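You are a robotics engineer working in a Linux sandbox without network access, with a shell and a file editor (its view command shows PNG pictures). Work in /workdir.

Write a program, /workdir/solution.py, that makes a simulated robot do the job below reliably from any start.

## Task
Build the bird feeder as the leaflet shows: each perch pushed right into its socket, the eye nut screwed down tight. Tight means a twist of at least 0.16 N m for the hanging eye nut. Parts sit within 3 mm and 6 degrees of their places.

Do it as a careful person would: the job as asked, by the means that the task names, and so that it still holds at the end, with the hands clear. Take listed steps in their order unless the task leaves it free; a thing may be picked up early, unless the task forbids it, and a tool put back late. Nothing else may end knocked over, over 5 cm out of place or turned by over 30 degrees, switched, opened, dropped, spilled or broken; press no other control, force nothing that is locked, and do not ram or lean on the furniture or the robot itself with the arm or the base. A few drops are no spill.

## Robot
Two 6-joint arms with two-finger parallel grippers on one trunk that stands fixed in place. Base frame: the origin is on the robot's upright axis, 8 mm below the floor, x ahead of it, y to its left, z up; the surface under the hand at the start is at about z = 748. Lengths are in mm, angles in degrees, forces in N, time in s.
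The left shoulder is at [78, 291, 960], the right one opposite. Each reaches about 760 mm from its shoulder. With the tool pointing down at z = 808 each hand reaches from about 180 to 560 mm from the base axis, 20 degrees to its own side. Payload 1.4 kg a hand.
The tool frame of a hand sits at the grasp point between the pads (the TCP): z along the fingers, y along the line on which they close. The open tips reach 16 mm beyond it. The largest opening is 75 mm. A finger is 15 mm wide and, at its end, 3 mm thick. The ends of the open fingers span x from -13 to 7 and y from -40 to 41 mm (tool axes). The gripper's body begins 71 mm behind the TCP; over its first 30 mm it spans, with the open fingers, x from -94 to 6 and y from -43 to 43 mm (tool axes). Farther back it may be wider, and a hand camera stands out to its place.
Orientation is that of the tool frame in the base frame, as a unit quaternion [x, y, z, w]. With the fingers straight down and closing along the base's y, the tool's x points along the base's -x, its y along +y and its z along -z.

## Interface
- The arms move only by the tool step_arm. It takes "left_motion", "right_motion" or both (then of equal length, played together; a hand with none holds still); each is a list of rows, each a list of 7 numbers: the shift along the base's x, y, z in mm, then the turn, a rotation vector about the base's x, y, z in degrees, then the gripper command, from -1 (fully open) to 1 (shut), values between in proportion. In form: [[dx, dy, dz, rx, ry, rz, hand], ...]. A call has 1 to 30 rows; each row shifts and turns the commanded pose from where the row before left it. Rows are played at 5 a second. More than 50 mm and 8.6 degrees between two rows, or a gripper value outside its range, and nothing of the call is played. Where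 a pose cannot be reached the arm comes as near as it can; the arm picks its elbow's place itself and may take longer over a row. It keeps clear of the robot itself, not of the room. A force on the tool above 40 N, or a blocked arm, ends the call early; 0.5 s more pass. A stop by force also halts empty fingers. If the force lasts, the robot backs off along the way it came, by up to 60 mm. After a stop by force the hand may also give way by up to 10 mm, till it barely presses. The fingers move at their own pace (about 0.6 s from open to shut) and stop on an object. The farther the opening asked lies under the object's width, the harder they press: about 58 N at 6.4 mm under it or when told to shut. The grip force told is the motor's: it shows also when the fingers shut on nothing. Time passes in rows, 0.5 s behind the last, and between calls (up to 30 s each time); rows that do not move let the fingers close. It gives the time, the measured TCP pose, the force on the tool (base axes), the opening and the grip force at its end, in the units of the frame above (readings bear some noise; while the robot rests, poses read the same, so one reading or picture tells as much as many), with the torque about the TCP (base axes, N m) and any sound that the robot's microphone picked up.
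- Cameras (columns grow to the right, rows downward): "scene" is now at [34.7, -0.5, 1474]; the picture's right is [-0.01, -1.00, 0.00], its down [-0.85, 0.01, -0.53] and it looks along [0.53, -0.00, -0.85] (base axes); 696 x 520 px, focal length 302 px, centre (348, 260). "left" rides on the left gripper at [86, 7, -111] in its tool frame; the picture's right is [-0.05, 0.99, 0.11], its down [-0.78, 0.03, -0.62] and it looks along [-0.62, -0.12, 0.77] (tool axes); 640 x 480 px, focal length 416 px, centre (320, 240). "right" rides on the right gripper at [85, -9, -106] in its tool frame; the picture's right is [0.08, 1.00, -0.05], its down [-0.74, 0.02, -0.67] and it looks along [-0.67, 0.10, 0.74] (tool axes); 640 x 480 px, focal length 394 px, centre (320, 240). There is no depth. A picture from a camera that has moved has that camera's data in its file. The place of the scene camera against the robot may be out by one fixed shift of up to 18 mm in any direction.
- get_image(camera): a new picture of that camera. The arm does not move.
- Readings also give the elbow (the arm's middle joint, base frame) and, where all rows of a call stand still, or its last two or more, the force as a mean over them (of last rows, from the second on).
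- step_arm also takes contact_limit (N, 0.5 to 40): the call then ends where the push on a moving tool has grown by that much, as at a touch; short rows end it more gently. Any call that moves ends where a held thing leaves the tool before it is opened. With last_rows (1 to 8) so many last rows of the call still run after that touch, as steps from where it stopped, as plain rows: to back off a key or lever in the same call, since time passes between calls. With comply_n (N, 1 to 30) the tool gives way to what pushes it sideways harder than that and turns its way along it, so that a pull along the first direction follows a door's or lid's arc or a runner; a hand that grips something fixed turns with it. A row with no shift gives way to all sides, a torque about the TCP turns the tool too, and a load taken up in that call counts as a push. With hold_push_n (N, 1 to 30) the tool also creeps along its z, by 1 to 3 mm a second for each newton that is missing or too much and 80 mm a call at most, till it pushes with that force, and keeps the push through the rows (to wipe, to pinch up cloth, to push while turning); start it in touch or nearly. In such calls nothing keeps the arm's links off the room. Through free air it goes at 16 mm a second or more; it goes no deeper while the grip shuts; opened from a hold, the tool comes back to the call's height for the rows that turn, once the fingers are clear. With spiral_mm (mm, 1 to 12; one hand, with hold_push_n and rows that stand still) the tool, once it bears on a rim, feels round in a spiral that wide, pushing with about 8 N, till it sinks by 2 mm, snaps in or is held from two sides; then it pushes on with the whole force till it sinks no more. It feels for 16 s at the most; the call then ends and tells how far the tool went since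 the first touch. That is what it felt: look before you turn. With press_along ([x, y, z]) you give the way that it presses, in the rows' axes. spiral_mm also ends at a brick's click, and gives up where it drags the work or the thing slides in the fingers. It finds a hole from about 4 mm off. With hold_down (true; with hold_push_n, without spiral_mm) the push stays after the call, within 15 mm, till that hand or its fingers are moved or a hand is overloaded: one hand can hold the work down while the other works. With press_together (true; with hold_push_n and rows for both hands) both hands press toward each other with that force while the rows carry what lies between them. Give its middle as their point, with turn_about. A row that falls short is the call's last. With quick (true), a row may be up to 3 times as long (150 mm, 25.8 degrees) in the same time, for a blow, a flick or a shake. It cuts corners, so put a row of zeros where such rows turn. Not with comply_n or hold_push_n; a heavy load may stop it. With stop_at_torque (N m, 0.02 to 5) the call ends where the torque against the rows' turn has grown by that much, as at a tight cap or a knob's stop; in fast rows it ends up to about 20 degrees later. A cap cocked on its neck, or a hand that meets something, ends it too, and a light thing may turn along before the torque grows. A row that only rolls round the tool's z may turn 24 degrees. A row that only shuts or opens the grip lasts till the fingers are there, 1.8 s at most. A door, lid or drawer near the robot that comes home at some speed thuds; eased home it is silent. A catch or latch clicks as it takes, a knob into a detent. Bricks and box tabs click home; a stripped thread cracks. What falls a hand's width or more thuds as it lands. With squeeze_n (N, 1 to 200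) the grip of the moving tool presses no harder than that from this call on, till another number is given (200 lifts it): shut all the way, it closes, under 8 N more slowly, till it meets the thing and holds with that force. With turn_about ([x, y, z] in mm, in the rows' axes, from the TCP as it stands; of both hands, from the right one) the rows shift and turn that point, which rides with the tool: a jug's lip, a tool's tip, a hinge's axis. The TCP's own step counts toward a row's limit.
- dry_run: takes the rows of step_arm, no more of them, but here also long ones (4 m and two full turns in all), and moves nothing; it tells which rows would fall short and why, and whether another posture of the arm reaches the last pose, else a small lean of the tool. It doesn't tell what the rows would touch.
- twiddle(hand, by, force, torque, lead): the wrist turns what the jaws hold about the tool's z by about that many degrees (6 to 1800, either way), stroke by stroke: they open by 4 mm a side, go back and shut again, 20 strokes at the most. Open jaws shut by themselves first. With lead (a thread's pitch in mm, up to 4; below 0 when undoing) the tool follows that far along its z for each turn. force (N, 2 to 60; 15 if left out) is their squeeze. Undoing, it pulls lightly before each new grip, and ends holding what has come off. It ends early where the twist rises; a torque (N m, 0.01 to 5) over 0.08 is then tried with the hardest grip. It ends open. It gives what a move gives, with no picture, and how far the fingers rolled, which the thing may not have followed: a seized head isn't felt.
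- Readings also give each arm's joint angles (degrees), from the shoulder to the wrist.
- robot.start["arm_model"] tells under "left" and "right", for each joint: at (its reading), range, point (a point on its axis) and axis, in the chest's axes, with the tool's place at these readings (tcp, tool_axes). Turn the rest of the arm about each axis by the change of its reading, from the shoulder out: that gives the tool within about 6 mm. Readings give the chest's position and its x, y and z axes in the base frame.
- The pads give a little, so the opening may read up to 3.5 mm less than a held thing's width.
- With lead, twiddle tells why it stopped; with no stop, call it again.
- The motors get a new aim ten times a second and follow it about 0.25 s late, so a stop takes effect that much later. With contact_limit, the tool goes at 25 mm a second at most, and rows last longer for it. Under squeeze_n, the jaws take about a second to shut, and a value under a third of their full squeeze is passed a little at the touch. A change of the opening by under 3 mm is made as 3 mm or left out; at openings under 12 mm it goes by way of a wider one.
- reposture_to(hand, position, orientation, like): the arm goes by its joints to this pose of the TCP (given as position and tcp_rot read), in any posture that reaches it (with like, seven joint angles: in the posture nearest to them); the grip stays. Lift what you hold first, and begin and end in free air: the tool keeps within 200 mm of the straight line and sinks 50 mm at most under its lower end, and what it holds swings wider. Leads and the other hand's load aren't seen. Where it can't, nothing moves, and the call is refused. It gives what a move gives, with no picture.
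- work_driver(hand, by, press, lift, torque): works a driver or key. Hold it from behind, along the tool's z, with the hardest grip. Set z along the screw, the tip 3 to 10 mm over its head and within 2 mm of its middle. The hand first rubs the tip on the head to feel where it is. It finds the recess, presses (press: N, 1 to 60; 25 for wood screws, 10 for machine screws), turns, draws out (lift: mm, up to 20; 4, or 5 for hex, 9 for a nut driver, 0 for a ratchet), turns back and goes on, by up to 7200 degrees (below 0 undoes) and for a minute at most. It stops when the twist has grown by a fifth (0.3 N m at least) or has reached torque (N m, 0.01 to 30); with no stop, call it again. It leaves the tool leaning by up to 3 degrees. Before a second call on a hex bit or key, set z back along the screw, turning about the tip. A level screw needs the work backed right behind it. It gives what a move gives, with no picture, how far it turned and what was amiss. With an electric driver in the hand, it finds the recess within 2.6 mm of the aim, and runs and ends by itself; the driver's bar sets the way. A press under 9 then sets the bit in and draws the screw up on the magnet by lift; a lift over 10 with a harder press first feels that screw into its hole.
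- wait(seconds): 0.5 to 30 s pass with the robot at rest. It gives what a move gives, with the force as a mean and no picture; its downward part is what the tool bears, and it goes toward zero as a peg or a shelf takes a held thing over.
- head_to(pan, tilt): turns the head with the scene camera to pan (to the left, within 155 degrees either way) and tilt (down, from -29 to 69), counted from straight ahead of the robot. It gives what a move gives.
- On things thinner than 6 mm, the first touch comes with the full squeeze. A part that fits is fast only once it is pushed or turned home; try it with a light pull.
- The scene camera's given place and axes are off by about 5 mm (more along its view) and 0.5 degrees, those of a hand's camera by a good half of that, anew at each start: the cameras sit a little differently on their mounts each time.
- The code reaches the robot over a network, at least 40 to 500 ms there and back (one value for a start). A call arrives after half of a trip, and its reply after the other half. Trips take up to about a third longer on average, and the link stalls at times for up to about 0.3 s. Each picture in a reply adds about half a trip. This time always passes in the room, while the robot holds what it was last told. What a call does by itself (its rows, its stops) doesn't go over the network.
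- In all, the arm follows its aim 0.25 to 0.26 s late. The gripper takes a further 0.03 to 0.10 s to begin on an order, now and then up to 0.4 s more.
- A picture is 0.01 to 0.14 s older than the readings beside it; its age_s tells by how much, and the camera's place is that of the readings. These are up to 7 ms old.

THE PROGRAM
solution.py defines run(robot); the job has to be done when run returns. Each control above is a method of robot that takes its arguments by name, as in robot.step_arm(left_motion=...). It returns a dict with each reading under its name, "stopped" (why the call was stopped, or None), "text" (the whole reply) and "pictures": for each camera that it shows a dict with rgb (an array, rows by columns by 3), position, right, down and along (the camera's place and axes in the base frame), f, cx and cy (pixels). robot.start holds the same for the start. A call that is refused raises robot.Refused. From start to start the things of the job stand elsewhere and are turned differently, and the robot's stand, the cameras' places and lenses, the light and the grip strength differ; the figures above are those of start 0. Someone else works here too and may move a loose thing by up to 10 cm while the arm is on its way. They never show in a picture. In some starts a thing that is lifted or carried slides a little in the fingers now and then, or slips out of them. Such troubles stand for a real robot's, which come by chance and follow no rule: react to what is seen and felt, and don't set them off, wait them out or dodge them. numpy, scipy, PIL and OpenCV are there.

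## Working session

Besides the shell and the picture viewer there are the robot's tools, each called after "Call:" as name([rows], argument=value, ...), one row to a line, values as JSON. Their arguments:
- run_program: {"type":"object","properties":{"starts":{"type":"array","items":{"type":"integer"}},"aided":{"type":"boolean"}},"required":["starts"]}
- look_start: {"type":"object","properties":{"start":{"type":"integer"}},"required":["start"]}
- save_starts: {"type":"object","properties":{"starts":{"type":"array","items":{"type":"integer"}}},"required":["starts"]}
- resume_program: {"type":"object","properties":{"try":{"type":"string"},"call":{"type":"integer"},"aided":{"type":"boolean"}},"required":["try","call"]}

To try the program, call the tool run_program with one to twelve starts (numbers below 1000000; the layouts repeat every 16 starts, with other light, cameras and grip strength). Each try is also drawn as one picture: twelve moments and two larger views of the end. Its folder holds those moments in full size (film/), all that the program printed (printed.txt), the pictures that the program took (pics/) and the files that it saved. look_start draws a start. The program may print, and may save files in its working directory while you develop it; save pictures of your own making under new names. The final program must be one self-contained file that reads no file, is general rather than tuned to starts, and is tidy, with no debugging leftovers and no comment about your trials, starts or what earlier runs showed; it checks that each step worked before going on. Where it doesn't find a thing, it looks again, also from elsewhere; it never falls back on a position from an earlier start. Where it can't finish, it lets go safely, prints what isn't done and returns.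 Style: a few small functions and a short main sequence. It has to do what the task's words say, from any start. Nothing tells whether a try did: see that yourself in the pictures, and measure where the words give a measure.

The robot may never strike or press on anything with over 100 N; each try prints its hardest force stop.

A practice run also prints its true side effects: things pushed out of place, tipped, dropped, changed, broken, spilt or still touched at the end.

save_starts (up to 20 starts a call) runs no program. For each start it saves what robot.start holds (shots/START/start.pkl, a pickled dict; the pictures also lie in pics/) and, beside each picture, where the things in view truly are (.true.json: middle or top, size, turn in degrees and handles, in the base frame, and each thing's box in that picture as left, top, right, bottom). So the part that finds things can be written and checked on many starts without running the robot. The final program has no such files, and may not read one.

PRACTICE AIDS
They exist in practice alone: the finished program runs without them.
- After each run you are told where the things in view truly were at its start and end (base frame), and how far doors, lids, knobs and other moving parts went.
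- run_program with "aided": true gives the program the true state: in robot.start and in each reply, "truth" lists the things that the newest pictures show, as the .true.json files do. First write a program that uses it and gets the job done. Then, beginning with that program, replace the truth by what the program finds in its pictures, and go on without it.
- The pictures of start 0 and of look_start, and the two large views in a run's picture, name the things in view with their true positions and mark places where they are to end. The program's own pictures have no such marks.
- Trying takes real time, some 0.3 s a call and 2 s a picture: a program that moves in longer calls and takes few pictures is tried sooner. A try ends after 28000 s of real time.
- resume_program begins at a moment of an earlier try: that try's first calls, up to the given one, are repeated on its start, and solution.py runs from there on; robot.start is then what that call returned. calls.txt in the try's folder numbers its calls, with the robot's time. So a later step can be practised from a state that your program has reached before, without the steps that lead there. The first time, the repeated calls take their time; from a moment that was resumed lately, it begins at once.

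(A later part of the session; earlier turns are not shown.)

```bash
cd /workdir; cat src/e_vision.py src/f_world.py
```

```text
# ---------------------------------------------------------------- fitting parts to pictures

GAMMA, CHANCE_FIT = 1.6, 0.35
EDGE_COLOURS = np.array([(0.2, 0.3, 0.1), (-1.5, 1.5, 0), (0, 1, -1)], np.float32)


def sample(image, pixels):
    pixels = pixels.astype(np.float32)
    return cv2.remap(image, pixels[..., 0], pixels[..., 1], cv2.INTER_LINEAR, borderMode=cv2.BORDER_REPLICATE)


class View:
    """A picture, the camera that took it, and where the robot blocks the sight."""

    def __init__(self, world, picture, camera):
        self.world, self.camera, self.rgb = world, camera, picture["rgb"]
        self.focal, self.centre = picture["f"], np.array([picture["cx"], picture["cy"]]) - 0.5
        self.light = cv2.GaussianBlur(self.rgb.astype(np.float32) ** GAMMA, (0, 0), 0.7)
        self.robot_depth = self.draw_robot()

    def project(self, local):
        return local[..., :2] / np.maximum(local[..., 2:], 1) * self.focal + self.centre

    def draw_robot(self):
        depth = np.full(self.rgb.shape[:2], np.inf, np.float32)
        eye, outlines = inv(self.camera.pose()), []
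        for arm in self.world.arms:
            pieces = arm.pieces(arm.joints, arm.opening)
            for hull, frame in pieces[:5] if arm.camera is self.camera else pieces:
                corners = apply(eye @ frame, hull.corners)
                if corners[:, 2].max() > 20:
                    outlines.append((corners[:, 2].min(), self.project(corners).clip(-3000, 3000)))
        for near, pixels in sorted(outlines, key=lambda outline: -outline[0]):
            cv2.fillConvexPoly(depth, cv2.convexHull(pixels.astype(np.int32)), float(near))
        return cv2.erode(depth, np.ones((9, 9), np.uint8))

    def edges(self, part):
        """The rows of the part's edges that should show in this picture."""
        camera, shape, hand = self.camera.pose(), part.shape(), self.camera.parent
        if part is hand:
            return finger_edges()
        eye = apply(inv(shape), origin(camera))
        step = np.clip(4 * norm(eye - CLOUDS[part.kind], axis=1).min() / self.focal, 1.2, 5)
        rows = np.vstack([solid.edges(eye, step) for solid in SHAPES[part.kind]])
        local = apply(inv(camera) @ shape, rows[:, :3])
        pixels = self.project(local)
        keep = (local[:, 2] > 40) & (pixels > 4).all(1) & (pixels < np.array(self.rgb.shape[1::-1]) - 5).all(1)
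        screens = [(solid, other.shape()) for other in self.world.parts for solid in SHAPES[other.kind]
                   if other.kind != "tube" or other is part]
        if part.kind == "perch" and part.parent is hand:
            screens += hand.pieces(hand.joints, hand.opening)[:4]
        else:
            keep[keep] = self.robot_depth[tuple(pixels[keep, ::-1].astype(int).T)] > local[keep, 2]
        for body, frame in screens:
            if keep.any():
                keep[keep] = ~body.hides(apply(inv(frame) @ shape, rows[keep, :3]), apply(inv(frame), origin(camera)))
        return np.repeat(rows, keep * (1 + 2 * (part.kind == "perch") * (abs(rows[:, 0]) > PERCH_HALF - 2)), 0)

    def outline(self, part, rows):
        """Pixels, outward normals and pixel motion (per shift, turn and growth of the part) of edge rows."""
        shape = inv(self.camera.pose()) @ part.shape()
        local, scale = apply(shape, rows[:, :3]), self.world.scale
        optics = np.concatenate([np.tile(np.eye(2), (len(rows), 1, 1)), -(local[:, :2] / local[:, 2:])[..., None]], 2)
        moves = optics * self.focal / local[:, 2, None, None] @ shape[:3, :3]
        tangents, outward = (np.einsum("nij,nj->ni", moves, rows[:, k:k + 3]) for k in (3, 6))
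        normals = unit(tangents[:, ::-1] * (1, -1))
        normals *= np.where((normals * outward).sum(1, keepdims=True) < 0, -1, 1)
        motion = [moves / scale, np.cross(rows[:, None, :3], moves) * RAD, moves @ rows[:, :3, None] / scale]
        return self.project(local), normals, np.concatenate(motion, 2)

    def profiles(self, pixels, normals, reach):
        """Edge strength along each normal, at half-pixel steps from -reach to reach."""
        steps = np.arange(-reach - 0.5, reach + 0.6, 0.5)
        line = pixels[:, None] + steps[:, None] * normals[:, None]
        sideways = normals[:, None, ::-1] * (1, -1)
        light = np.mean([sample(self.light, line + offset * sideways) for offset in (-1.5, 0, 1.5)], 0)
        level = (cv2.blur(light, (35, 1)) ** (1 / GAMMA) + 15) ** GAMMA
        return norm((light[:, 2:] - light[:, :-2]) / level[:, 1:-1] @ EDGE_COLOURS.T, axis=2) / GAMMA

    def match(self, part, rows, reach):
        """The offset to the best edge near each edge row, its strength, and the trust in it."""
        pixels, normals, _ = self.outline(part, rows)
        strength = self.profiles(pixels, normals, reach + 1) * (1.6 if part.kind == "tube" else 1)
        steps = np.arange(-reach - 0.5, reach + 0.6, 0.5)
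        before, middle, after = strength[:, :-2], strength[:, 1:-1], strength[:, 2:]
        peaks = ((middle >= before) & (middle > after)) * middle
        best = np.arange(len(pixels)), (np.minimum(peaks, 0.12) * np.exp(-(steps / reach) ** 2)).argmax(1)
        bend = np.minimum(before - 2 * middle + after, -1e-9)[best]
        offsets = steps[best[1]] + np.clip(0.25 * (before - after)[best] / bend, -0.5, 0.5)
        return offsets, peaks[best], np.clip(peaks[best] / 0.04 - 0.4, 0, 1)

    def contrast(self, pixels, normals, width):
        """How evenly the inside of each outline differs in colour from its outside."""
        free = np.isinf(self.robot_depth).astype(np.float32)[..., None]
        tones = np.log(self.rgb.astype(np.float32) + 12)
        tones = np.dstack([tones - 0.7 * tones.mean(2, keepdims=True), free]) * free
        size = int(width) * 2 + 1
        blurred = cv2.blur(tones, (size, size))
        inner, outer = (sample(blurred, pixels + side * width * normals) for side in (-1, 1))
        steps = inner[..., :3] * outer[..., 3:] - outer[..., :3] * inner[..., 3:]
        return norm((steps / (norm(steps, axis=-1, keepdims=True) + 0.2)).mean(1), axis=-1)


def relative_jacobian(view, part):
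    """How shift, turn and growth of a part against a camera depend on the belief."""
    motion = inv(adjoint(part.pose())) @ (part.jacobian() - view.camera.jacobian())
    return np.vstack([motion, np.eye(motion.shape[1])[view.world.growth]])


def search(view, part, rows, jacobian):
    """Tries poses all over the part's uncertainty and moves the mean to the one that fits best."""
    belief, rng = view.world.belief, view.world.rng
    values, vectors = np.linalg.eigh(jacobian @ belief.cov @ jacobian.T)
    root = vectors * np.sqrt(np.maximum(values, 0))
    pixels, normals, motion = view.outline(part, rows[::len(rows) // 150 + 1])
    motion = motion @ root
    across = np.einsum("ni,nij->nj", normals, motion)
    stiffness, axes = np.linalg.eigh(across.T @ across / len(across))
    spread = np.sqrt(np.maximum(stiffness, 1e-9))
    best, blur = np.zeros(7), 1.3 * spread.max()
    while blur > 0.8:
        steps = (rng.normal(size=(900, 7)) * np.minimum(1.3, blur / spread)) @ axes.T
        tries = best + np.vstack([np.zeros(7), steps])
        if blur > 9 and part.kind not in ("perch", "hand") and np.ptp(pixels, axis=0).min() > 25:
            rim = rows[::len(rows) // 150 + 1, 9] > 0
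            shifted = pixels[rim] + np.einsum("nij,kj->kni", motion[rim], tries)
            scores = view.contrast(shifted, normals[rim], blur / 4)
        else:
            reach = int(3 * blur + 2)
            strength = np.minimum(view.profiles(pixels + motion @ best, normals, reach), 0.1) * 10
            strength = cv2.GaussianBlur(strength.astype(np.float32), (0, 1), max(blur / 3, 0.8))
            columns = np.rint(2 * ((tries - best) @ across.T + reach)).astype(int).clip(0, 4 * reach)
            scores = strength[np.arange(len(pixels)), columns].mean(1)
        best = tries[(scores * (1 - 0.006 * (tries ** 2).sum(1))).argmax()]
        blur /= 2
    belief.mean = belief.mean + belief.cov @ jacobian.T @ np.linalg.pinv(root, 1e-5).T @ best


def refine(view, part, rows, jacobian, prior):
    """Pulls the part's edges onto the picture's. Gives the information gained and the share that fits.

    Blur may swell or shrink a silhouette by a part of a pixel, which is fitted along."""
    belief, swelling = view.world.belief, 0
    for reach in (3, 2, 2, 2):
        _, normals, motion = view.outline(part, rows)
        offsets, _, trust = view.match(part, rows, reach)
        misfits = offsets - swelling * rows[:, 9]
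        weights = trust / (1 + (misfits / (0.3 * reach)) ** 2)
        weights *= 6 * min(1, 25 / (weights.sum() + 1e-9))
        slopes = np.c_[np.einsum("ni,nij->nj", normals, motion), rows[:, 9]]
        normal, pulls = slopes.T @ (slopes * weights[:, None]), slopes.T @ (weights * offsets)
        coupling, before = normal[:7, 7] / (normal[7, 7] + 10), belief.mean
        information, pull = normal[:7, :7] - np.outer(coupling, normal[7, :7]), pulls[:7] - coupling * pulls[7]
        belief.mean = prior + belief.gain(jacobian, information) @ (pull + information @ jacobian @ (before - prior))
        swelling = pulls[7] / (normal[7, 7] + 10) - coupling @ jacobian @ (belief.mean - before)
    return information, np.average((abs(misfits) < 1) * trust, weights=(1 + 2 * rows[:, 9]) * (0.5 + trust))


def agreement(view, perch, rows):
    """How well the picture bears out a perch's edges; those across it count as much as all the others."""
    _, normals, motion = view.outline(perch, rows)
    offsets, strength, trust = view.match(perch, rows, 2)
    across = (normals * unit(motion[..., 0])).sum(1) ** 4 * (1 + rows[:, 9])
    return np.average((trust + 2 * strength / (strength + 0.15)) / (2 + 2 * offsets ** 4), weights=across + across.mean())


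def sweep(view, part, rows, jacobian, prior):
    """Moves a perch along its length, where little but its ends tells the place, to where it fits best."""
    belief, steps = view.world.belief, np.linspace(-3.5, 3.5, 101)
    shifts = steps * np.sqrt(jacobian[0] @ belief.cov @ jacobian[0]) - jacobian[0] @ (belief.mean - prior)
    scores = [agreement(view, part, rows + shift * np.eye(10)[0]) for shift in shifts]
    belief.mean[part.index[0]] += shifts[np.argmax(scores - 0.008 * steps ** 2)]


def fit(view, part):
    """Updates the belief from one part in one picture, and gives the share of its edges that fit.

    None: it is out of sight. 0: it is not where it was expected."""
    belief, prior = view.world.belief, view.world.belief.mean
    rows = view.edges(part)
    if rows[:, 9].sum() < 20:
        return None
    jacobian = relative_jacobian(view, part)
    search(view, part, rows, jacobian)
    if part.kind == "perch":
        refine(view, part, rows, jacobian, prior)
        sweep(view, part, rows, jacobian, prior)
    rows = view.edges(part)
    if rows[:, 9].sum() >= 20:
        information, share = refine(view, part, rows, jacobian, prior)
        step = jacobian @ (belief.mean - prior)
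        surprise = step @ np.linalg.pinv(jacobian @ belief.cov @ jacobian.T, 1e-10) @ step
        trace(view, part, rows, share, surprise)
        if share > 0.5 and surprise < 40:
            belief.tighten(jacobian, information)
            return share
    belief.mean = prior
    return 0


def fit_all(view, parts):
    """The shares that fit gives for several parts. As a false first fit misleads the rest, other orders are tried too."""
    belief, trials = view.world.belief, []
    before, order = belief.state(), list(parts)
    for _ in range(3):
        belief.restore(before)
        shares = dict.fromkeys(parts) | {part: fit(view, part) for part in order}
        order = [part for part in order if shares[part] is not None]
        trials.append((sum(shares[part] for part in order), shares, belief.state()))
        if all(shares[part] > 0.74 for part in order):
            break
        order = order[1:] + order[:1]
    _, shares, state = max(trials, key=lambda trial: trial[0])
    belief.restore(state)
    trace_all(view, shares, len(trials))
    return shares


# ---------------------------------------------------------------- the robot in its room

KIT = ["base", "roof", "ring", "ring", "lid", "cone", "tube", "tube"] + ["perch"] * 4 + ["nut"]


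class World:
    """The robot's controls together with all that is known about the room."""

    def __init__(self, robot):
        self.robot, self.belief, self.rng = robot, Belief(), np.random.default_rng(0)
        self.growth = self.belief.add([0])[0]
        self.table = Frame(self.belief, None, slide(Z, 745), (0, 0, 7, 0, 0, 0))
        self.arms = [Arm(self.belief, name, robot.start) for name in ("left", "right")]
        neck = Frame(self.belief, None, np.eye(4), (9, 9, 9, 0, 0, 0))
        self.head = Frame(self.belief, neck, camera_pose(robot.start["pictures"]["scene"]), (5, 5, 8, 0.6, 0.6, 0.6))
        self.parts, self.stack, self.retries = [], [], 0
        self.missing = [Part(self, kind, np.eye(4), np.zeros(6)) for kind in KIT]
        self.fixtures, self.rest, self.grain, self.line = PLATFORM, None, None, 90
        self.area = ConvexHull(box((420, 620), (-300, 300))).equations
        for arm in self.arms:
            fit(View(self, robot.start["pictures"][arm.name], arm.camera), arm)
        self.belief.fade([self.growth], [0.04], 0)

    @property
    def scale(self):
        return 1 + self.belief.mean[self.growth]

    @property
    def level(self):
        return origin(self.table.pose())[2]

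    def other(self, arm):
        return self.arms[arm is self.arms[0]]

    def loose(self, *kinds):
        """The parts, of any kind or of these, that lie on the table."""
        return [part for part in self.parts
                if part.parent is self.table and part not in self.stack and part.kind in (kinds or SHAPES)]

    def lose(self, part):
        self.parts.remove(part)
        self.missing.append(part)

    def call(self, control, **arguments):
        reply = getattr(self.robot, control)(**arguments)
        for arm in self.arms:
            arm.follow(arm.reading(reply))
            arm.opening, arm.posture = max(reply[arm.name + "_grip_width"], 0), reply[arm.name + "_joint angles"]
        return reply

    def view(self, arm=None):
        """A new picture from a hand's camera, or from the head's."""
        name = arm.name if arm else "scene"
        picture = self.robot.get_image(camera=name)["pictures"][name]
        if arm:
            arm.follow(camera_pose(picture) @ inv(arm.camera_mount))
        else:
            self.head.nominal = camera_pose(picture)
        return View(self, picture, arm.camera if arm else self.head)


def look(world, arm, parts=None):
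    """Fits the parts, by default all, to a new picture and tells for each whether it was found."""
    return fit_all(world.view(arm), parts or world.parts)


def seek(views, parts, unsettle, doubts):
    """Fits parts to pictures, more widely as long as they fit badly, and tells whether any was found."""
    belief, trials = views[0].world.belief, []
    before = belief.state()
    for doubt in doubts:
        belief.restore(before)
        unsettle(doubt)
        shares = [share for view in views for share in fit_all(view, parts).values() if share is not None] or [0]
        share = np.maximum(shares, CHANCE_FIT).mean()
        trials.append((share - 0.12 - 0.03 * len(trials) if trials else max(share, 0.5), any(shares), belief.state()))
        if trials[-1][0] > 0.7:
            break
    _, found, state = max(trials, key=lambda trial: trial[0])
    belief.restore(state)
    note("seek", parts[0].kind, np.array([trial[0] for trial in trials]), "WIDE" * (state is not trials[0][2]))
    return found


def seek_stack(world, views, doubts=(0, 4, 12)):
    """Finds the feeder again, which may have been nudged, and tells whether that worked."""

    def unsettle(doubt):
        world.stack[0].scatter(doubt)
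        world.stack[0].loosen((0, 0, 0, 0, 0, doubt * (len(world.stack) > 2)))
        for arm in world.arms:
            world.belief.cov[arm.play, arm.play] += np.square(min(doubt, 6) * np.array(JOINT_PLAY))

    return seek(views, world.stack, unsettle, doubts)
```

```bash
cd /workdir; cat src/g_motion.py src/i_stack.py src/z_main.py
```

```text
# ---------------------------------------------------------------- moving

def obstacles(world, arm, ignore=()):
    """Points on everything that an arm has to keep clear of."""
    other = world.other(arm)
    clouds = [part.cloud() for part in world.parts if part is not arm.load and part not in ignore]
    if other not in ignore:
        clouds += [apply(frame, hull.cloud) for hull, frame in other.pieces(other.joints, other.opening)]
    return np.vstack(clouds + [world.fixtures])


def clearance(world, arm, joints, points, opening=None, gripping=False):
    """The least distance of an arm from the points and the table, for each row of joint angles.

    For a grip the load is left out, and the fingertips need hardly any room over the table."""
    pieces = arm.pieces(joints, arm.opening if opening is None else opening)
    if arm.load and not gripping:
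        pieces.append((LOADS[arm.load.kind], pieces[4][1] @ arm.load.local()))
    heights = np.array([apply(frames, hull.corners)[..., 2].min(1) - world.level for hull, frames in pieces])
    heights[:2] *= 20 if gripping else 1
    outward = (spin(Z, -joints[:, 0]) @ link_frames(np.eye(4), joints)[4])[:, 0, 3]
    return np.min([*(hull.distance(frames, points) for hull, frames in pieces), *heights, outward - 70], 0)


def joint_line(start, goal, step=2.5):
    return np.linspace(start, goal, int(abs((goal - start) * (1, 1, 1, 0.6, 0.5, 0.4)).max() / step) + 2)


def find_path(world, arm, goal, margin=25):
    """Joint waypoints to the goal that keep a margin, as far as both ends allow it."""
    points, ends = obstacles(world, arm), np.array([arm.joints, goal])
    tight = np.minimum(clearance(world, arm, ends, points) - 3, margin)

    def free(start, end):
        line = joint_line(start, end)
        needed = np.minimum((tight + 0.8 * abs(line[:, None] - ends).max(2)).min(1), margin)
        return (clearance(world, arm, line, points) >= needed).all()

    if free(*ends):
        return [arm.joints, goal]
    trees = [[[end]] for end in ends]
    for attempt in range(400):
        near, far = trees[attempt % 2], trees[1 - attempt % 2]
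        route = near[world.rng.integers(len(near))] if attempt > 20 else near[0]
        lean = np.array([0, -12, 0, 0, 0, 0]) + world.rng.uniform(-0.05, 0.25, (8, 1)) * (far[0][0] - route[-1])
        steps = world.rng.uniform(0.3, 1.2) * (lean + world.rng.normal(size=(8, 6)) * (10, 12, 15, 15, 12, 12))
        vias = np.clip(route[-1] + steps, *JOINT_LIMITS)
        via = vias[clearance(world, arm, vias, points).argmax()]
        if free(route[-1], via):
            near.append(route + [via])
            for rest in sorted(far, key=lambda rest: norm(rest[-1] - via))[:2]:
                if free(via, rest[-1]):
                    path = near[-1] + rest[::-1]
                    for i in range(len(path) - 2, 0, -1):
                        if free(path[i - 1], path[i + 1]):
                            del path[i]
                    return path[::-1] if attempt % 2 else path
    return None


def rows_to(arm, commands):
    """step_arm rows through joint commands, and the aim they end at. They are rounded as the robot rounds them."""
    rows, aim = [], arm.aim
    for goal in link_frames(arm.mount, commands)[-1]:
        step = difference(goal, aim)
        rows.append(np.r_[step[:3].round(1), step[3:].round(2), 1 - 2 * arm.grip / WIDE_OPEN].tolist())
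        aim = nudged(aim, np.array(rows[-1][:6]))
    return rows, aim


def compose(commands, forces):
    """Rows and final aim for each arm that goes through joint commands while its force goes over to a given one."""
    lines, counts = {}, 1
    for arm, joints in commands.items():
        joints = np.vstack([arm.command, joints])
        pushes = np.linspace(arm.force, forces.get(arm, arm.force), len(joints))
        lines[arm] = np.clip(joints + yielding(joints, pushes), *JOINT_LIMITS)
        aims = link_frames(arm.mount, lines[arm])[-1]
        lengths = norm(difference(aims[1:], aims[:-1]).reshape(-1, 2, 3), axis=2)
        counts = np.maximum(counts, (lengths / (46, 8.1)).max(1).astype(int) + 1)
    return {arm: rows_to(arm, subdivided(line, counts)) for arm, line in lines.items()}


def play(world, commands, forces={}, **options):
    """Plays rows of joint commands, for one arm or for both."""
    motions = {}
    for arm, (rows, aim) in compose(commands, forces).items():
        motions[arm.name + "_motion"] = rows
        arm.aim, arm.command, arm.force = aim, commands[arm][-1], forces.get(arm, arm.force) * np.ones(3)
    for first in range(0, len(rows), 30):
        reply = world.call("step_arm", **{key: rows[first:first + 30] for key, rows in motions.items()}, **options)
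        if reply["stopped"] or "out of reach" in reply["text"]:
            note("STOPPED", reply["stopped"], [line for line in reply["text"].splitlines() if "out of reach" in line])
            for arm in world.arms:
                take_aim(world, arm, reply["stopped"])
            reason = reply["stopped"] or "out of reach"
            raise (Slip if "left the tool" in reason else Trouble)(f"a move ended early ({reason})")
    return reply


def take_aim(world, arm, stopped=False):
    """Makes the arm's aim known again by setting it to where the arm is, as a stop does roughly by itself."""
    joints, here = arm.joints, link_frames(arm.mount, arm.joints)[-1]
    position, turn = origin(here).round(1), Rotation.from_matrix(here[:3, :3]).as_quat().round(3)
    try:
        world.call("reposture_to", hand=arm.name, position=position.tolist(), orientation=turn.tolist(), like=arm.posture)
    except world.robot.Refused:
        note("REFUSED")
        if not stopped:
            return
    arm.aim, arm.command, arm.force = quaternion_pose(position, turn), joints, np.zeros(3)


def bear(world, forces, rows=5, shaken=None):
    """Lets arms push, from where they are, with these forces, or with as much of them as the robot allows."""
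    commands = {arm: np.linspace(arm.command, arm.joints + arm.lag.predict(arm.joints, 0), rows + 1)[1:] for arm in forces}
    if shaken:
        commands[shaken] += tremor(rows)
    while max(norm(force) for force in forces.values()) > 2.5:
        trial = world.robot.dry_run(**{arm.name + "_motion": plan[0] for arm, plan in compose(commands, forces).items()})
        if "short by" not in trial["text"]:
            break
        note("DRY", trial["text"][:60])
        forces = {arm: 0.8 * force for arm, force in forces.items()}
    play(world, commands, forces)


def set_jaws(world, arm, opening, **options):
    arm.grip = opening
    play(world, {arm: np.tile(arm.command, (2, 1))}, **options)


def paced(arm, line, pace, turn):
    """Thins a dense line of joint angles out to rows of at most that shift and turn, which start and end gently."""
    tools = link_frames(arm.mount, line)[-1]
    steps = difference(tools[1:], tools[:-1])
    progress = np.r_[0, np.cumsum(np.maximum(norm(steps[:, :3], axis=1) / pace, norm(steps[:, 3:], axis=1) / turn))]
    count = int(progress[-1] + 2)
    speeds = np.minimum(np.minimum(np.arange(count), np.arange(count)[::-1]) + 1, 2)
    where = np.cumsum(speeds) / speeds.sum() * progress[-1]
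    return np.transpose([np.interp(where, progress, angles) for angles in line.T])


def led(arm, legs):
    """Commands that lead the joints along legs of rows, ahead of them by their lag, and the last leg's sides."""
    starts = [arm.joints] + [leg[-1] for leg in legs]
    sides = [np.clip((leg[-1] - start) / 0.15, -1, 1) for leg, start in zip(legs, starts)]
    return np.vstack([leg + arm.lag.predict(leg, side) for leg, side in zip(legs, sides)]), sides[-1]


def move_freely(world, arm, commands, sides, noise):
    """Plays commands that should touch nothing, and learns from where the joints come to rest."""
    play(world, {arm: commands})
    miss = difference(*link_frames(arm.mount, np.array([arm.command - arm.lag.predict(arm.joints, sides), arm.joints]))[-1])
    if norm(miss[:3]) > 18 or norm(miss[3:]) > 4:
        note("LAG", miss)
        take_aim(world, arm)
        raise Trouble(f"the {arm.name} arm is held back")
    arm.lag.learn(arm.joints, sides, arm.command - arm.joints, noise)


def travel(world, arm, goal, polite=True):
    """Goes through free air to these joint angles. If polite, an idle arm that is in the way is parked first."""
    if abs(goal - goal.clip(*JOINT_LIMITS)).max() > 2:
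        raise Trouble(f"a place is out of the {arm.name} arm's reach")
    path = find_path(world, arm, goal)
    if not path and polite and world.other(arm).grip:
        hover(world, world.other(arm), polite=False)
        path = find_path(world, arm, goal)
    path = path or find_path(world, arm, goal, 12)
    if not path:
        raise Trouble(f"there is no free way for the {arm.name} arm")
    move_freely(world, arm, *led(arm, [paced(arm, joint_line(*leg), 40, 7.5) for leg in zip(path, path[1:])]), 1)


def straight(arm, tool, pace):
    """Legs of rows that take the tool straight to a true pose, at a pace in mm a row."""
    way = difference(tool, arm.pose())
    shares = np.linspace(0, 1, int(norm(way * (1, 1, 1, 3, 3, 3)) / 30) + 2)[1:, None]
    line = arm.solve(nudged(np.array([arm.pose()] * len(shares)), shares * way))[0]
    rows = paced(arm, np.vstack([arm.joints, line]), pace, 6)
    return np.array_split(rows, min(len(shares), len(rows)))


def glide(world, arm, tool, pace=12):
    """Goes straight to a tool pose, to within a few millimetres."""
    return play(world, {arm: led(arm, straight(arm, tool, pace))[0]})


def tremor(count):
    """Offsets for so many rows that shake the joints loose from their friction, fading toward the end."""
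    sizes = np.minimum(1.05 + 0.16 * np.arange(count), 2.5) * (-1) ** np.arange(count)
    return np.outer(np.r_[0, sizes[1:]][::-1], (0.25, 0.6, -0.45, 0.4, 0.4, 0.3))


def settle(world, arm, tool, tolerance=2, tries=3):
    """Goes straight and exactly to a tool pose, and tells by how much it is still off."""
    if arm.solve(tool)[1] < -2:
        raise Trouble(f"a place is out of the {arm.name} arm's reach")
    for _ in range(tries):
        line = straight(arm, tool, 8)
        goal = line[-1][-1]
        if norm(origin(tool) - origin(arm.pose())) > 10:
            approach, rest = led(arm, line)[0], np.tile(goal, (11, 1))
        else:
            approach, rest = np.zeros((0, 6)), np.vstack([np.linspace(arm.joints, goal, 5)] + [goal] * 9)
        move_freely(world, arm, np.vstack([approach, rest + arm.lag.predict(goal, 0) + tremor(len(rest))]), 0, 0.28)
        error = norm(origin(tool) - origin(arm.pose()))
        note("settle", difference(tool, arm.pose()))
        if error < tolerance:
            break
    return error


def stir(world, arm, way, radius):
    """Shakes the tool round in a spiral across the way that it presses, so that its load finds a hole."""
    phase = np.linspace(0, 1, 30)
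    offsets = spin(way, 900 * phase)[:, :3, :3] @ unit(np.cross(way, X + Z)) * radius * np.sin(np.pi * phase)[:, None]
    play(world, {arm: arm.command + arm.solve(pose(offsets) @ arm.pose())[0] - arm.joints + tremor(30)})


def hover(world, arm, outward=95, radius=220, polite=True):
    """Takes a hand above everything on the table; by default off to its side, where it hides nothing."""
    heading = outward if arm.name == "left" else -outward
    tool = arm.mount @ spin(Z, heading) @ pose((radius, 0, 105)) @ aimed(0, 20)
    travel(world, arm, joint_angles(arm.mount, tool)[0], polite)


SIGHT = 24


def viewpoints(world, arm, target, points):
    """Free joint angles from which the hand's camera sees the target, with their distances and elevations."""
    heading, distance, elevation = grid(np.arange(-130, 131, 10), (190, 240, 300, 390), (5, 20, 35, 55))
    sight = spin(Y, -SIGHT)[:3, 2]
    tools = pose(target) @ aimed(heading, 90 - SIGHT - elevation) @ slide(sight, -distance) @ pose(-origin(arm.camera_mount))
    joints, room = arm.solve(tools)
    keep = room > 9
    if keep.any():
        keep[keep] = clearance(world, arm, joints[keep], points, WIDE_OPEN) > 25
    return joints[keep], distance[keep], elevation[keep]


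def body_cloud(arm, tools):
    """Points on the arm for each of the tool poses."""
    pieces = arm.pieces(arm.solve(np.array(tools))[0], WIDE_OPEN)
    return thinned(np.vstack([apply(frames, hull.cloud).reshape(-1, 3) for hull, frames in pieces]), 20)


def ease(world, arm, stages, points, opening):
    """How roomy each candidate is through all its stages (tool poses): above zero it can be done."""
    joints, room = zip(*(arm.solve(tools) for tools in stages))
    score = np.minimum(np.min(room, 0) - 3 + 0.4 * world.retries, 12)
    for stage in joints:
        good = score > 0
        if good.any():
            score[good] = np.minimum(score[good], clearance(world, arm, stage[good], points, opening, gripping=True))
    return score + 0.02 * np.minimum(np.min(room, 0), 40) * (score > 0)


def in_sight(eyes, target, points):
    """Which of the eyes see the target past all the points."""
    ranges = np.arange(45, 185, 5)
    gaps = cKDTree(points).query(target + unit(eyes - target)[:, None] * ranges[:, None], distance_upper_bound=20)[0]
    return (gaps > 3 + 0.08 * ranges).all(1)


def stand_by(world, arm, target, bearing, keep_out=np.zeros((0, 3))):
    """Takes an arm to where its camera sees the target across the bearing, and clear of the keep_out points."""
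    points = np.vstack([obstacles(world, arm), keep_out])
    joints, distance, elevation = viewpoints(world, arm, target, points)
    if len(joints):
        eyes = origin(arm.links(joints)[-1] @ arm.camera_mount)
        across = norm(np.cross(unit(eyes - target), spin(Z, bearing)[:3, 0]), axis=1)
        clear = in_sight(eyes, target, np.vstack([obstacles(world, arm, [world.other(arm)]), keep_out]))
        scores = across ** 2 / distance * (1 - abs(elevation - 15) / 80) * (0.1 + clear)
        for i in np.argsort(-scores)[:3]:
            if find_path(world, arm, joints[i]):
                note("stand by", azimuth(target - eyes[i]), distance[i], elevation[i], scores[i] * 200)
                return travel(world, arm, joints[i])
    hover(world, arm)


def make_way(world, arm, keep_out):
    """Parks an arm if it is near the keep_out points."""
    if min(hull.distance(frames, keep_out) for hull, frames in arm.pieces(arm.joints[None], arm.opening)) < 40:
        hover(world, arm)


# ---------------------------------------------------------------- the stack on the rod

# The height of each part's foot in the stack; for the nut, where its thread begins.
SEATS = (0, 3.9, 4.7, 55.9, 99.3, 150.5, 192.8, 199.3, ROD_TOP - 8)
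# Where the narrow bores begin over the foot, and how deep the wide parts reach into each other.
BORES, SPIGOT = {"cone": 0, "lid": 0, "roof": 19.9, "nut": 0}, 6.5
ON_ROD = np.array([0.5, 0.5, 3, 2, 2, 3])


def on_rod(world, height):
    return pose(origin(world.stack[0].pose()) + height * world.scale * Z, world.line * Z)


def rod_stages(world, kind):
    """The next part's poses on its way from over the rod down to where it is let go."""
    heights = np.linspace(ROD_TOP + 28 - BORES.get(kind, 0), SEATS[len(world.stack)] + 4 * (kind == "nut"), 4)
    return [on_rod(world, height) for height in heights]


def attend(world, arm, target, tools):
    """Goes to the first of the tool poses and lets the other arm watch the target from the side."""
    keep_out = body_cloud(arm, tools)
    make_way(world, world.other(arm), keep_out)
    travel(world, arm, arm.solve(tools[0])[0])
    stand_by(world, world.other(arm), target, azimuth(target - origin(tools[-1] @ arm.camera_mount)), keep_out)


def station(world, arm, height, turn):
    """The load's pose at a height on the rod, provided that the hand can still take it all the way down."""
    lowest = carrying(arm, rod_stages(world, arm.load.kind)[-1] @ turn)
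    if ease(world, arm, [lowest[None]], scenery(world, arm.load), arm.opening) < -0.5 - 1.5 * world.retries:
        raise Trouble(f"the {arm.load.kind} has slid too far in the fingers")
    return on_rod(world, height) @ turn


def thread(world, part):
    """Fetches a part, takes it over the rod and sets it on the stack."""
    kind, seat, stages, points = part.kind, SEATS[len(world.stack)], rod_stages(world, part.kind), scenery(world, part)
    arm, grip = fetch(world, part, {arm: wanted_grips(world, arm, kind, stages, points) for arm in world.arms})
    turn = best_turn(world, arm, stages, grip, points)
    focus = origin(on_rod(world, ROD_TOP - 10 if kind in BORES else seat + 15))
    attend(world, arm, focus, placing_poses(rod_stages(world, kind), turn @ inv(part.local())))
    watch(world, arm)
    if kind not in BORES:
        aside = slide(unit(arm.pose()[:3, 2] * (1, 1, 0)), -6)
        glide(world, arm, aside @ arm.pose())
        glide(world, arm, aside @ carrying(arm, station(world, arm, seat + 32, turn)), 15)
        watch(world, arm)
    meeting = ROD_TOP - BORES[kind] if kind in BORES else seat + SPIGOT
    enter(world, arm, lambda: station(world, arm, meeting, turn), BORES.get(kind, 0) * Z, -Z, 1.2)
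    if kind != "nut":
        if kind in BORES:
            glide(world, arm, carrying(arm, station(world, arm, seat + 10, turn)), 15)
        glide(world, arm, carrying(arm, station(world, arm, seat - 2, turn)), 3)
        bear(world, {arm: -2 * Z}, 3)
        note("seat", difference(part.pose(), on_rod(world, seat) @ turn))
    release(world, arm, on_rod(world, seat) @ turn, world.stack[0], ON_ROD)
    world.stack[0].scatter(1)


def accept(world, part):
    """Looks whether a part on the rod is on its seat, and if so counts it to the stack."""
    seat, views = SEATS[len(world.stack)], [world.view(eye) for eye in world.arms]
    seek_stack(world, views)
    if not seek(views, [part], lambda doubt: part.loosen(doubt * ON_ROD), (0, 3, 8)):
        world.lose(part)
        raise Trouble(f"the {part.kind} is not on the rod")
    local = inv(on_rod(world, seat)) @ part.pose()
    excess, lean, yaw = local[2, 3] - 4 * (part.kind == "nut"), np.arccos(min(local[2, 2], 1)) / RAD, azimuth(local[:3, 0])
    note("PLACED", part.kind, origin(local), lean, yaw)
    if excess > 2 + 0.4 * world.retries or lean > 4 + world.retries or part.kind == "ring" and abs(wrap(yaw, 180)) > 7:
        return False
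    part.put(world.stack[0], raised(on_rod(world, seat), local[2, 3]) @ spin(Z, yaw), (0.6, 0.6, 0.5, 0.2, 0.2, 2))
    world.stack.append(part)
    return True


def stack(world, kind):
    """Adds the next part to the stack. One that was left on the rod in a mishap is looked at first."""
    base = world.stack[0]
    begun = [part for part in world.parts if part.parent is base and part not in world.stack]
    part = min(begun or world.loose(kind), key=lambda part: norm(origin(part.pose()) - origin(base.pose())))
    if begun:
        for arm in world.arms:
            stand_by(world, arm, part.point(0, 0, 15), 0)
        if accept(world, part):
            return
    thread(world, part)
    if not accept(world, part):
        raise Trouble(f"the {kind} is not on its seat")

# ---------------------------------------------------------------- the job

def put_aside(world, arm):
    """Puts the load down at a free place."""
    part, grips = arm.load, {arm: (inv(arm.load.local())[None], 12)}
    set_down(world, arm, max(free_places(world, part, 150), key=lambda place: best_grip(world, part, raised(place, 4), grips)[0]))


def free_hands(world):
    """Takes both hands off the feeder. A load that has slipped out is missing, or else has fallen down the rod."""
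    bear(world, {arm: 0 for arm in world.arms})
    for arm in sorted(world.arms, key=lambda arm: not arm.load):
        part, arm.lag = arm.load, Lag()
        if part in world.stack:
            release(world, arm, pose(np.r_[origin(part.pose())[:2], world.level]))
        elif part and arm.opening > 3:
            lift(world, arm)
        elif part:
            arm.load, seat = None, on_rod(world, SEATS[len(world.stack)])
            if norm((origin(part.pose()) - origin(seat))[:2]) > 25 or part.kind == "perch":
                world.lose(part)
            part.put(world.stack[0], pose(origin(seat), azimuth(part.pose()[:3, 0]) * Z), ON_ROD)
        if not arm.load and not arm.grip:
            set_jaws(world, arm, min(arm.opening + 30, WIDE_OPEN))
            glide(world, arm, backed(arm.pose(), 70))


def recover(world):
    """Finds again whatever has gone astray, and empties both hands."""
    free_hands(world)
    survey(world, False)
    for arm in world.arms:
        if arm.load:
            put_aside(world, arm)


def insist(world, step, *arguments):
    """Does one step of the job, and starts it afresh after any mishap. Gives the last mishap if it never worked."""
    for world.retries in range(6):
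        try:
            if world.retries:
                recover(world)
            step(world, *arguments)
            return None
        except Exception as error:
            note("TROUBLE", error if isinstance(error, Trouble) else __import__("traceback").format_exc())
            mishap = error
    return mishap


def withdraw(world):
    """Puts down whatever is still held and parks both hands."""
    if not all(arm.grip for arm in world.arms):
        free_hands(world)
    for arm in world.arms:
        if arm.load:
            put_aside(world, arm)
        hover(world, arm)


STEPS = [
    ("finding the parts", survey, True),
    ("mapping the table", map_room),
    ("making room round the base", choose_line),
    ("cone", stack, "cone"),
    ("lower ring", stack, "ring"),
    ("first perch", fit_perch, 0),
    ("second perch", fit_perch, 1),
    ("lower tube", stack, "tube"),
    ("upper ring", stack, "ring"),
    ("third perch", fit_perch, 2),
    ("fourth perch", fit_perch, 3),
    ("lining up the perches", true_up),
    ("upper tube", stack, "tube"),
    ("lid", stack, "lid"),
    ("roof", stack, "roof"),
    ("eye nut", stack, "nut"),
    ("tightening the nut", screw_down),
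    *[(f"checking perch {socket + 1}", check_perch, socket) for socket in range(4)],
]


def run(robot):
    world = World(robot)
    for done, (name, step, *arguments) in enumerate(STEPS):
        note("STEP", name)
        mishap = insist(world, step, *arguments)
        if mishap:
            print(f"Gave up at {name}: {mishap}. Not done:", ", ".join(rest[0] for rest in STEPS[done:]))
            break
        trace_step(world, name)
    else:
        print("The feeder is built.")
    for _ in range(3):
        with suppress(Trouble, robot.Refused):
            return withdraw(world)
```

```bash
cd /workdir; cat src/j_perch.py src/k_nut.py src/m_survey.py
```

```text
# ---------------------------------------------------------------- the perches

PERCH_SEAT, PERCH_TRAVEL = 63.7, 19.3
HOLD_DOWN, FIRM_PUSH = 12, 12
RING_PLAY, IN_SOCKET = (0.5, 0.5, 0.2, 0.5, 0.5, 2.5), (7, 0.6, 0.6, 0, 2.5, 2.5)
DROOP = pose(-1.3 * Z, -3.5 * Y)
MOUTH_GUARD = Solid([(0, SOCKET_MOUTH + 5), (11, SOCKET_MOUTH), (11, SOCKET_MOUTH + 5)], SHAPES["ring"][2].frame).cloud(4)


def in_socket(world, ring, short=0):
    """The pose of a perch that points at the ring pose from its -x side and is so far short of its seat."""
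    return ring @ pose(np.array([-PERCH_SEAT - short, 0, SOCKET_HEIGHT]) * world.scale)


def socket_stages(world, ring):
    return [raised(in_socket(world, ring, 40), 20), in_socket(world, ring, 30), in_socket(world, ring)]


def best_hold(world, arm, ring, points):
    """Score and grip for holding a ring pose away from its -x side, but so that the camera still sees that side."""
    grips = building_grips(world, "ring")[1]
    grips = grips[abs(azimuth(grips[:, :3, 2])) < 145]
    scores = ease(world, arm, placing_poses([ring], grips), points, WIDE_OPEN)
    best = (np.minimum(scores, 6) * (100 - abs(abs(azimuth(grips[:, :3, 2])) - 132)) + scores).argmax()
    return scores[best], grips[best]


def plan_perch(world, ring, points):
    """Score, pushing arm, its wanted grips, the other's hold and all obstacles, for the -x socket of a ring pose."""
    plans = [(0, None, None, None, None)]
    for arm in world.arms:
        score, hold = best_hold(world, world.other(arm), ring, points)
        if score > 0:
            crowd = np.vstack([points, body_cloud(world.other(arm), [ring @ hold]),
                               apply(ring, np.vstack([CLOUDS["ring"], MOUTH_GUARD]) * world.scale)])
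            grips, worth = wanted_grips(world, arm, "perch", socket_stages(world, ring), crowd)
            plans.append((min(score, worth.max(initial=0)), arm, {arm: (grips, worth)}, hold, crowd))
    return max(plans, key=lambda plan: plan[0])


def line_ease(world, line, points):
    """How easily all four perches can be pushed in if they lie along this line."""
    score = 99
    for seat, side in zip(*grid((SEATS[2], SEATS[4]), (0, 180))):
        if score > 0:
            score = min(score, plan_perch(world, on_rod(world, seat) @ spin(Z, line + side - world.line), points)[0])
    return score


def choose_line(world):
    """Settles along which line the perches will lie, and makes room for the hands if there is none."""
    lines = np.arange(0, 180, 10)
    for attempt in range(8):
        scores = np.array([line_ease(world, line, scenery(world, *world.loose("cone"))) for line in lines])
        world.line = lines[(scores * (4 + (np.roll(scores, 1) > 0) + (np.roll(scores, -1) > 0))).argmax()]
        note("LINE", world.line, scores.round().astype(int))
        if scores.max() > 2 / (1 + attempt) and plan_strokes(world, origin(on_rod(world, SEATS[-1])))[0] > 4:
            return
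        make_room(world)
    raise Trouble("there is no room for the perches")


def make_room(world):
    """Drags the base to where both arms reach it, or else shifts the part that is nearest to it."""
    base = world.stack[0]
    here, shifts = origin(base.pose()) * (1, 1, 0), box(np.arange(-100, 101, 10), np.arange(-100, 101, 10), [0])
    gaps = cKDTree(scenery(world, *world.stack)[:, :2]).query(np.linspace(here + 0 * shifts, here + shifts, 6)[..., :2])[0]
    ranges = np.max([norm((here + shifts - origin(arm.mount))[:, :2], axis=1) for arm in world.arms], 0)
    costs = np.maximum(ranges, 660) + 0.1 * norm(shifts, axis=1) + 9 * np.maximum(95 - gaps[1:].min(0), 0)
    costs += 9 * np.maximum(((here + shifts + Z) @ world.area.T).max(1), 0)
    if len(world.stack) == 1 and costs.min() < costs[len(costs) // 2] - 20:
        drag_base(world, shifts[costs.argmin()])
    else:
        nearest = min(world.loose(*set(KIT) - {"perch"}), key=lambda part: norm((part.cloud() - here)[:, :2], axis=1).min())
        relay(world, nearest, lambda place: norm((origin(place) - here)[:2]) / 20 - 12)


def drag_base(world, shift):
    base, grips = world.stack[0], building_grips(world, "base").reshape(-1, 4, 4)
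    goal = pose(shift) @ base.pose()
    wanted = {arm: (grips, taking_ease(world, arm, base, goal, grips)) for arm in world.arms}
    score, arm, grip = best_grip(world, base, base.pose(), wanted)
    if score <= 0:
        raise Trouble("the base cannot be taken")
    note("DRAG", shift, score, arm.name)
    grasp(world, arm, base, grip)
    tool = pose(shift) @ arm.pose()
    bear(world, {arm: 3 * unit(shift)}, 2)
    glide(world, arm, tool, pace=6)
    bear(world, {arm: 0}, 2)
    note("dragged", difference(goal, base.pose()))
    release(world, arm, pose(np.r_[origin(base.pose())[:2], world.level]))
    look(world, arm)


def claim(world, perch, mine, theirs):
    """High for a perch that is easy to take with my grips and hard to take with the other arm's."""
    own, other = (best_grip(world, perch, perch.pose(), wanted)[0] for wanted in (mine, theirs))
    return 3 * min(own, 3) + 0.2 * own - min(other, 5)


def ring_of(world, socket):
    return world.stack[2 if socket < 2 else 4]


def facing(world, socket):
    """The pose of a ring, turned so that this one of the four sockets lies on its -x side."""
    return ring_of(world, socket).pose() @ spin(Z, 180 * socket)


def shortfall(world, socket, perch):
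    """By how much a perch stands farther out of a socket than it should."""
    return -(inv(in_socket(world, facing(world, socket))) @ perch.pose())[0, 3]


def perches_in(world, socket):
    return [part for part in world.parts if part.parent is ring_of(world, socket) and shortfall(world, socket, part) > -PERCH_SEAT]


def offer_perch(world, socket, arm, wanted, crowd):
    """Brings a loose perch before a socket, sees from the side how it is held, and tells how it is turned."""
    holder = world.other(arm)
    perch = max(world.loose("perch"), key=lambda perch: claim(world, perch, wanted, {holder: wanted[arm]}))
    grip = fetch(world, perch, wanted)[1]
    stages = socket_stages(world, facing(world, socket))
    turn = best_turn(world, arm, stages, grip, crowd)
    attend(world, arm, origin(stages[-1]), placing_poses(stages, turn @ inv(perch.local())))
    perch.loosen((5, 0, 0, 0, 0, 0))
    watch(world, arm)
    glide(world, arm, carrying(arm, in_socket(world, facing(world, socket), PERCH_TRAVEL + 12) @ turn), 8)
    perch.loosen((3, 0, 0, 0, 0, 0))
    watch(world, arm)
    return turn


def retake_perch(world, socket, arm, wanted, perch):
    """Takes hold of a perch that sticks in its socket, and tells how it is turned."""
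    score, _, grip = best_grip(world, perch, perch.pose(), wanted)
    if score <= 0:
        raise Trouble("a perch cannot be taken again")
    grasp(world, arm, perch, grip)
    local = inv(in_socket(world, facing(world, socket))) @ perch.pose()
    return max(TURNS["perch"], key=lambda turn: (turn * local).sum())


def push_home(world, socket, arm, turn):
    """Slides the perch down its socket and pushes it firmly home, shaking it so that it doesn't jam."""
    holder, way = world.other(arm), facing(world, socket)[:3, 0]
    bear(world, {arm: 2 * way, holder: -6 * Z - 3 * way}, 3)
    glide(world, arm, carrying(arm, in_socket(world, facing(world, socket)) @ turn), 4)
    note("slid", origin(inv(in_socket(world, facing(world, socket))) @ arm.load.pose()))
    for _ in range(3):
        bear(world, {arm: FIRM_PUSH * way, holder: -HOLD_DOWN * Z - FIRM_PUSH * way}, 20, arm)
        note("pushed", origin(inv(in_socket(world, facing(world, socket))) @ arm.load.pose()), norm(arm.force))
        bear(world, {arm: 0, holder: 0})
        note("relaxed", origin(inv(in_socket(world, facing(world, socket))) @ arm.load.pose()))
        if shortfall(world, socket, arm.load) < 1:
            break


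def measure_perch(world, socket, perch):
    """Looks from the side, with one hand and if need be the other, how deep a perch sits. Tells whether that showed."""
    ring = ring_of(world, socket)
    world.stack[0].scatter(2)
    ring.loosen(RING_PLAY)
    for arm in sorted(world.arms, key=lambda arm: origin(arm.mount) @ facing(world, socket)[:3, 0]):
        stand_by(world, arm, origin(perch.pose()), azimuth(perch.pose()[:3, 0]))
        view = world.view(arm)
        seek_stack(world, [view])
        perch.put(ring, in_socket(world, facing(world, socket)) @ DROOP, IN_SOCKET)
        before, share = world.belief.state(), fit_all(view, [perch])[perch] or 0
        note("PERCHED", shortfall(world, socket, perch), azimuth(ring.pose()[:3, 0]), share and agreement(view, perch, view.edges(perch)))
        if share > 0.7 and agreement(view, perch, view.edges(perch)) > 0.55 and shortfall(world, socket, perch) > -2.5:
            return True
        world.belief.restore(before)
    return False


def fit_perch(world, socket):
    """Pushes a perch into a socket while the other hand holds the ring against the push."""
    ring, begun = ring_of(world, socket), perches_in(world, socket)
    score, arm, wanted, hold, crowd = plan_perch(world, facing(world, socket), scenery(world, ring, *begun))
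    if score <= 0:
        raise Trouble("there is no room to push a perch in")
    note("PERCH", socket, score, arm.name)
    turn = retake_perch(world, socket, arm, wanted, *begun) if begun else offer_perch(world, socket, arm, wanted, crowd)
    perch, holder = arm.load, world.other(arm)
    clasp(world, holder, ring, spin(Z, 180 * socket) @ hold, 40)
    world.stack[0].scatter(0.5)
    ring.loosen(RING_PLAY)
    watch(world, arm)
    if not begun:
        enter(world, arm, lambda: in_socket(world, facing(world, socket), PERCH_TRAVEL - 1) @ turn,
              turn[0, :3] * PERCH_HALF * world.scale, facing(world, socket)[:3, 0], 1.2)
    push_home(world, socket, arm, turn)
    release(world, arm, in_socket(world, facing(world, socket)) @ DROOP, ring, IN_SOCKET)
    let_go(world, holder, "ring")
    if not measure_perch(world, socket, perch) and not begun:
        raise Trouble("a perch cannot be made out and has to be felt for")
    if shortfall(world, socket, perch) > 1.5 + 0.5 * world.retries:
        raise Trouble("a perch is not home")


def check_perch(world, socket):
    """Pushes a perch in again if it has worked loose."""
    for perch in perches_in(world, socket):
        if not measure_perch(world, socket, perch) or shortfall(world, socket, perch) < 2.4:
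            return
    fit_perch(world, socket)


def true_up(world):
    """Turns the upper ring until its perches lie over the lower ones."""
    lower, upper = world.stack[2], world.stack[4]
    for _ in range(4):
        error = wrap(azimuth(lower.pose()[:3, 0]) - azimuth(upper.pose()[:3, 0]), 180)
        note("TRUE UP", error)
        if abs(error) < 2 + world.retries:
            return
        grips = building_grips(world, "ring").reshape(-1, 4, 4)
        score, arm, grip = best_grip(world, upper, upper.pose(), {arm: (grips, 12) for arm in world.arms})
        if score <= 0:
            break
        make_way(world, world.other(arm), body_cloud(arm, placing_poses([upper.pose()], grip)))
        clasp(world, arm, upper, grip, 25)
        glide(world, arm, upper.pose() @ spin(Z, error) @ inv(upper.pose()) @ arm.pose())
        upper.put(world.stack[0], upper.pose() @ spin(Z, error), (0.6, 0.6, 0.5, 0.2, 0.2, 3))
        lower.loosen((0, 0, 0, 0, 0, 2))
        let_go(world, arm, "ring")
        look(world, arm)
    raise Trouble("the perches are not in one line")


# ---------------------------------------------------------------- the eye nut

ROOF_TOP, EYE_OPENING, STROKE, NUT_PRESS, TIGHT = 35.4, 50, 102, 17, 0.16


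def on_eye(foot, heading):
    """Tool poses that have the eye of a nut with this foot between the jaws."""
    return pose(foot) @ crossing(heading, 76, 30, 15)


def plan_strokes(world, foot):
    """Score, arm and first heading for the easiest clockwise stroke."""
    headings, plans = np.arange(-180, 180, 6), []
    for arm in world.arms:
        stages = placing_poses([np.eye(4)], on_eye(foot, headings))
        scores = ease(world, arm, stages, scenery(world, *world.stack[len(SEATS) - 1:]), EYE_OPENING)
        scores = np.min([np.roll(scores, shift) for shift in range(STROKE // 6 + 1)], 0)
        plans.append((scores.max(), arm, headings[scores.argmax()]))
    note("STROKES", np.array([plan[::2] for plan in plans]).ravel())
    return max(plans, key=lambda plan: plan[0])


def is_tight(twists):
    """Whether the last readings exceed the twist asked for beyond doubt; the early ones show the joints' friction."""
    excess = np.array(twists) - np.clip(np.median(twists[:max(len(twists) - 8, 4)]), 0.05, 0.14)
    return excess[-8:].sum() > 8 * TIGHT or excess[-3:].sum() > 3 * (TIGHT + 0.13)


def firm_stroke(world, arm, start, end, twists):
    """Turns in short steps and reads the twist after each. The push keeps the base from turning along."""
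    width = arm.opening
    bear(world, {arm: -NUT_PRESS * Z})
    for heading in np.linspace(start, end, int((start - end) / 7) + 2)[1:]:
        reply = glide(world, arm, on_eye(origin(world.stack[-1].pose()), heading))
        twists.append(arm.twist(reply))
        note("twist", heading, twists[-1], arm.opening, reply[arm.name + "_torque"][2], np.array(reply[arm.name + "_contact_force"]))
        if is_tight(twists) or arm.opening < width - 1.5:
            break
    bear(world, {arm: 0})


def stroke(world, arm, first, twists):
    """Turns the eye by one stroke, gripping its faces or else its rim; with twists, firmly.

    The jaws come at the rim a little late, so that it can only slip forward."""
    nut = world.stack[-1]
    behind = (first - azimuth(nut.pose()[:3, 0])) % 180
    start = first - behind * (behind < 80)
    settle(world, arm, on_eye(origin(nut.pose()), start))
    with suppress(Slip):
        set_jaws(world, arm, 0, squeeze_n=20 if twists is None else 200)
        note("STROKE", behind, arm.opening)
        if arm.opening > 3 and twists is None:
            bear(world, {arm: -1.5 * Z}, 1)
            glide(world, arm, on_eye(origin(nut.pose()), first - STROKE))
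            bear(world, {arm: 0}, 1)
        elif arm.opening > 3:
            firm_stroke(world, arm, start, first - STROKE, twists)
    yaw = azimuth(arm.pose()[:3, 2]) - STROKE * (arm.opening > 15)
    nut.put(world.stack[0], pose(nut.point(0, 0, -0.25), yaw * Z), (0.3, 0.3, 0.5, 0.2, 0.2, 2 if arm.opening > 3 else 30))
    set_jaws(world, arm, EYE_OPENING)


def nut_gap(world):
    """Measures how far the nut stands over the roof."""
    base, roof, nut = world.stack[0], *world.stack[-2:]
    if not seek([world.view(eye) for eye in world.arms], [roof, nut], base.scatter, (1, 8)):
        raise Trouble("the nut is not where it was")
    note("gap", nut.point(0, 0, 0)[2] - roof.point(0, 0, ROOF_TOP)[2])
    return nut.point(0, 0, 0)[2] - roof.point(0, 0, ROOF_TOP)[2]


def screw_down(world):
    """Runs the nut down in light strokes and tightens it in firm ones."""
    foot = origin(world.stack[-1].pose())
    score, arm, first = plan_strokes(world, foot)
    if score <= 0:
        raise Trouble("the nut is out of reach")
    arm.grip, twists = EYE_OPENING, []
    tools = on_eye(foot, first - STROKE * np.array([0.3, 0, 1, 0.5]))
    attend(world, arm, foot, [*backed(tools, 70), *tools])
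    for _ in range(20):
        if nut_gap(world) < 1.3:
            break
        stroke(world, arm, first, None)
    for _ in range(9):
        stroke(world, arm, first, twists)
        if nut_gap(world) < 1.6 and is_tight(twists):
            with suppress(Trouble):
                glide(world, arm, backed(arm.pose(), 70))
            return
    raise Trouble("the nut does not get tight")

# ---------------------------------------------------------------- looking round

LOOKOUTS = [(-28, 370), (-35, 220), (5, 370), (10, 220), (35, 220)]


def scan(world, arm, standard):
    """Checks the known parts in a new picture and searches it for the missing ones."""
    view = world.view(arm)
    if world.stack:
        seek_stack(world, [view], (0, 12, 50))
    for perch in world.loose("perch"):
        perch.loosen((8, 0, 0.3, 0, 0.3, 0))
    shares = fit_all(view, world.parts)
    patches = Scan(view)
    for part in world.loose():
        presence = patches.presence(part)
        if presence is not None and shares[part] is not None and (presence < 0.15 or shares[part] < 0.6 - 0.1 * (presence > 0.5)):
            note("LOST", part.kind, presence, shares[part], origin(part.pose()))
            world.lose(part)
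    for part in sorted(world.missing, key=lambda part: KIT.index(part.kind)):
        detect(view, part, standard)


def survey(world, thorough):
    """Looks with the head, then with the hands from above: everywhere, or until nothing is missing."""
    for standard in (1.85, 1.65, 1.45):
        for arm in world.arms:
            hover(world, arm)
        for pan in (0, 28, -28):
            world.call("head_to", pan=pan, tilt=56)
            scan(world, None, standard)
        for arm in world.arms:
            for lookout in LOOKOUTS:
                if thorough or world.missing:
                    hover(world, arm, *lookout)
                    scan(world, arm, standard)
            hover(world, arm)
        if not world.missing:
            return
        thorough = False
    raise Trouble(f"a {world.missing[0].kind} is nowhere to be seen")


def map_room(world):
    """Takes the space among the parts as free table, and fences off what lies beyond it and the perches' rest."""
    centres = np.array([origin(part.pose())[:2] for part in world.parts], np.float32)
    world.area = ConvexHull(centres).equations
    frame = pose(world.level * Z, wrap(azimuth(world.grain) + 90, 180) * Z)
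    spread = apply(inv(frame), scenery(world)[:-len(world.fixtures)])
    (near, right, _), (far, left, _) = spread.min(0) - (0, 250, 0), spread.max(0) + (60, 250, 0)
    heights = np.arange(0, 241, 40)
    fence = np.vstack([box([far], np.arange(right, left, 30), heights), box(np.arange(near, far, 30), (right, left), heights)])
    perches = np.array([perch.pose() for perch in world.loose("perch")])
    yaws = azimuth(perches[:, :3, 0])
    rest = pose(np.r_[origin(perches).mean(0)[:2], world.level], (yaws[0] + np.median(wrap(yaws - yaws[0], 180))) * Z)
    world.rest = rest @ slide(X, np.median(origin(inv(rest) @ perches)[:, 0]))
    rails = box((-30, -24, 24, 30), np.arange(-78, 79, 4), [15.5])
    world.fixtures = np.vstack([PLATFORM, apply(frame, fence), apply(world.rest, rails)])
    world.stack = world.loose("base")
    note("ROOM", azimuth(frame[:3, 0]), world.scale, world.level)
```

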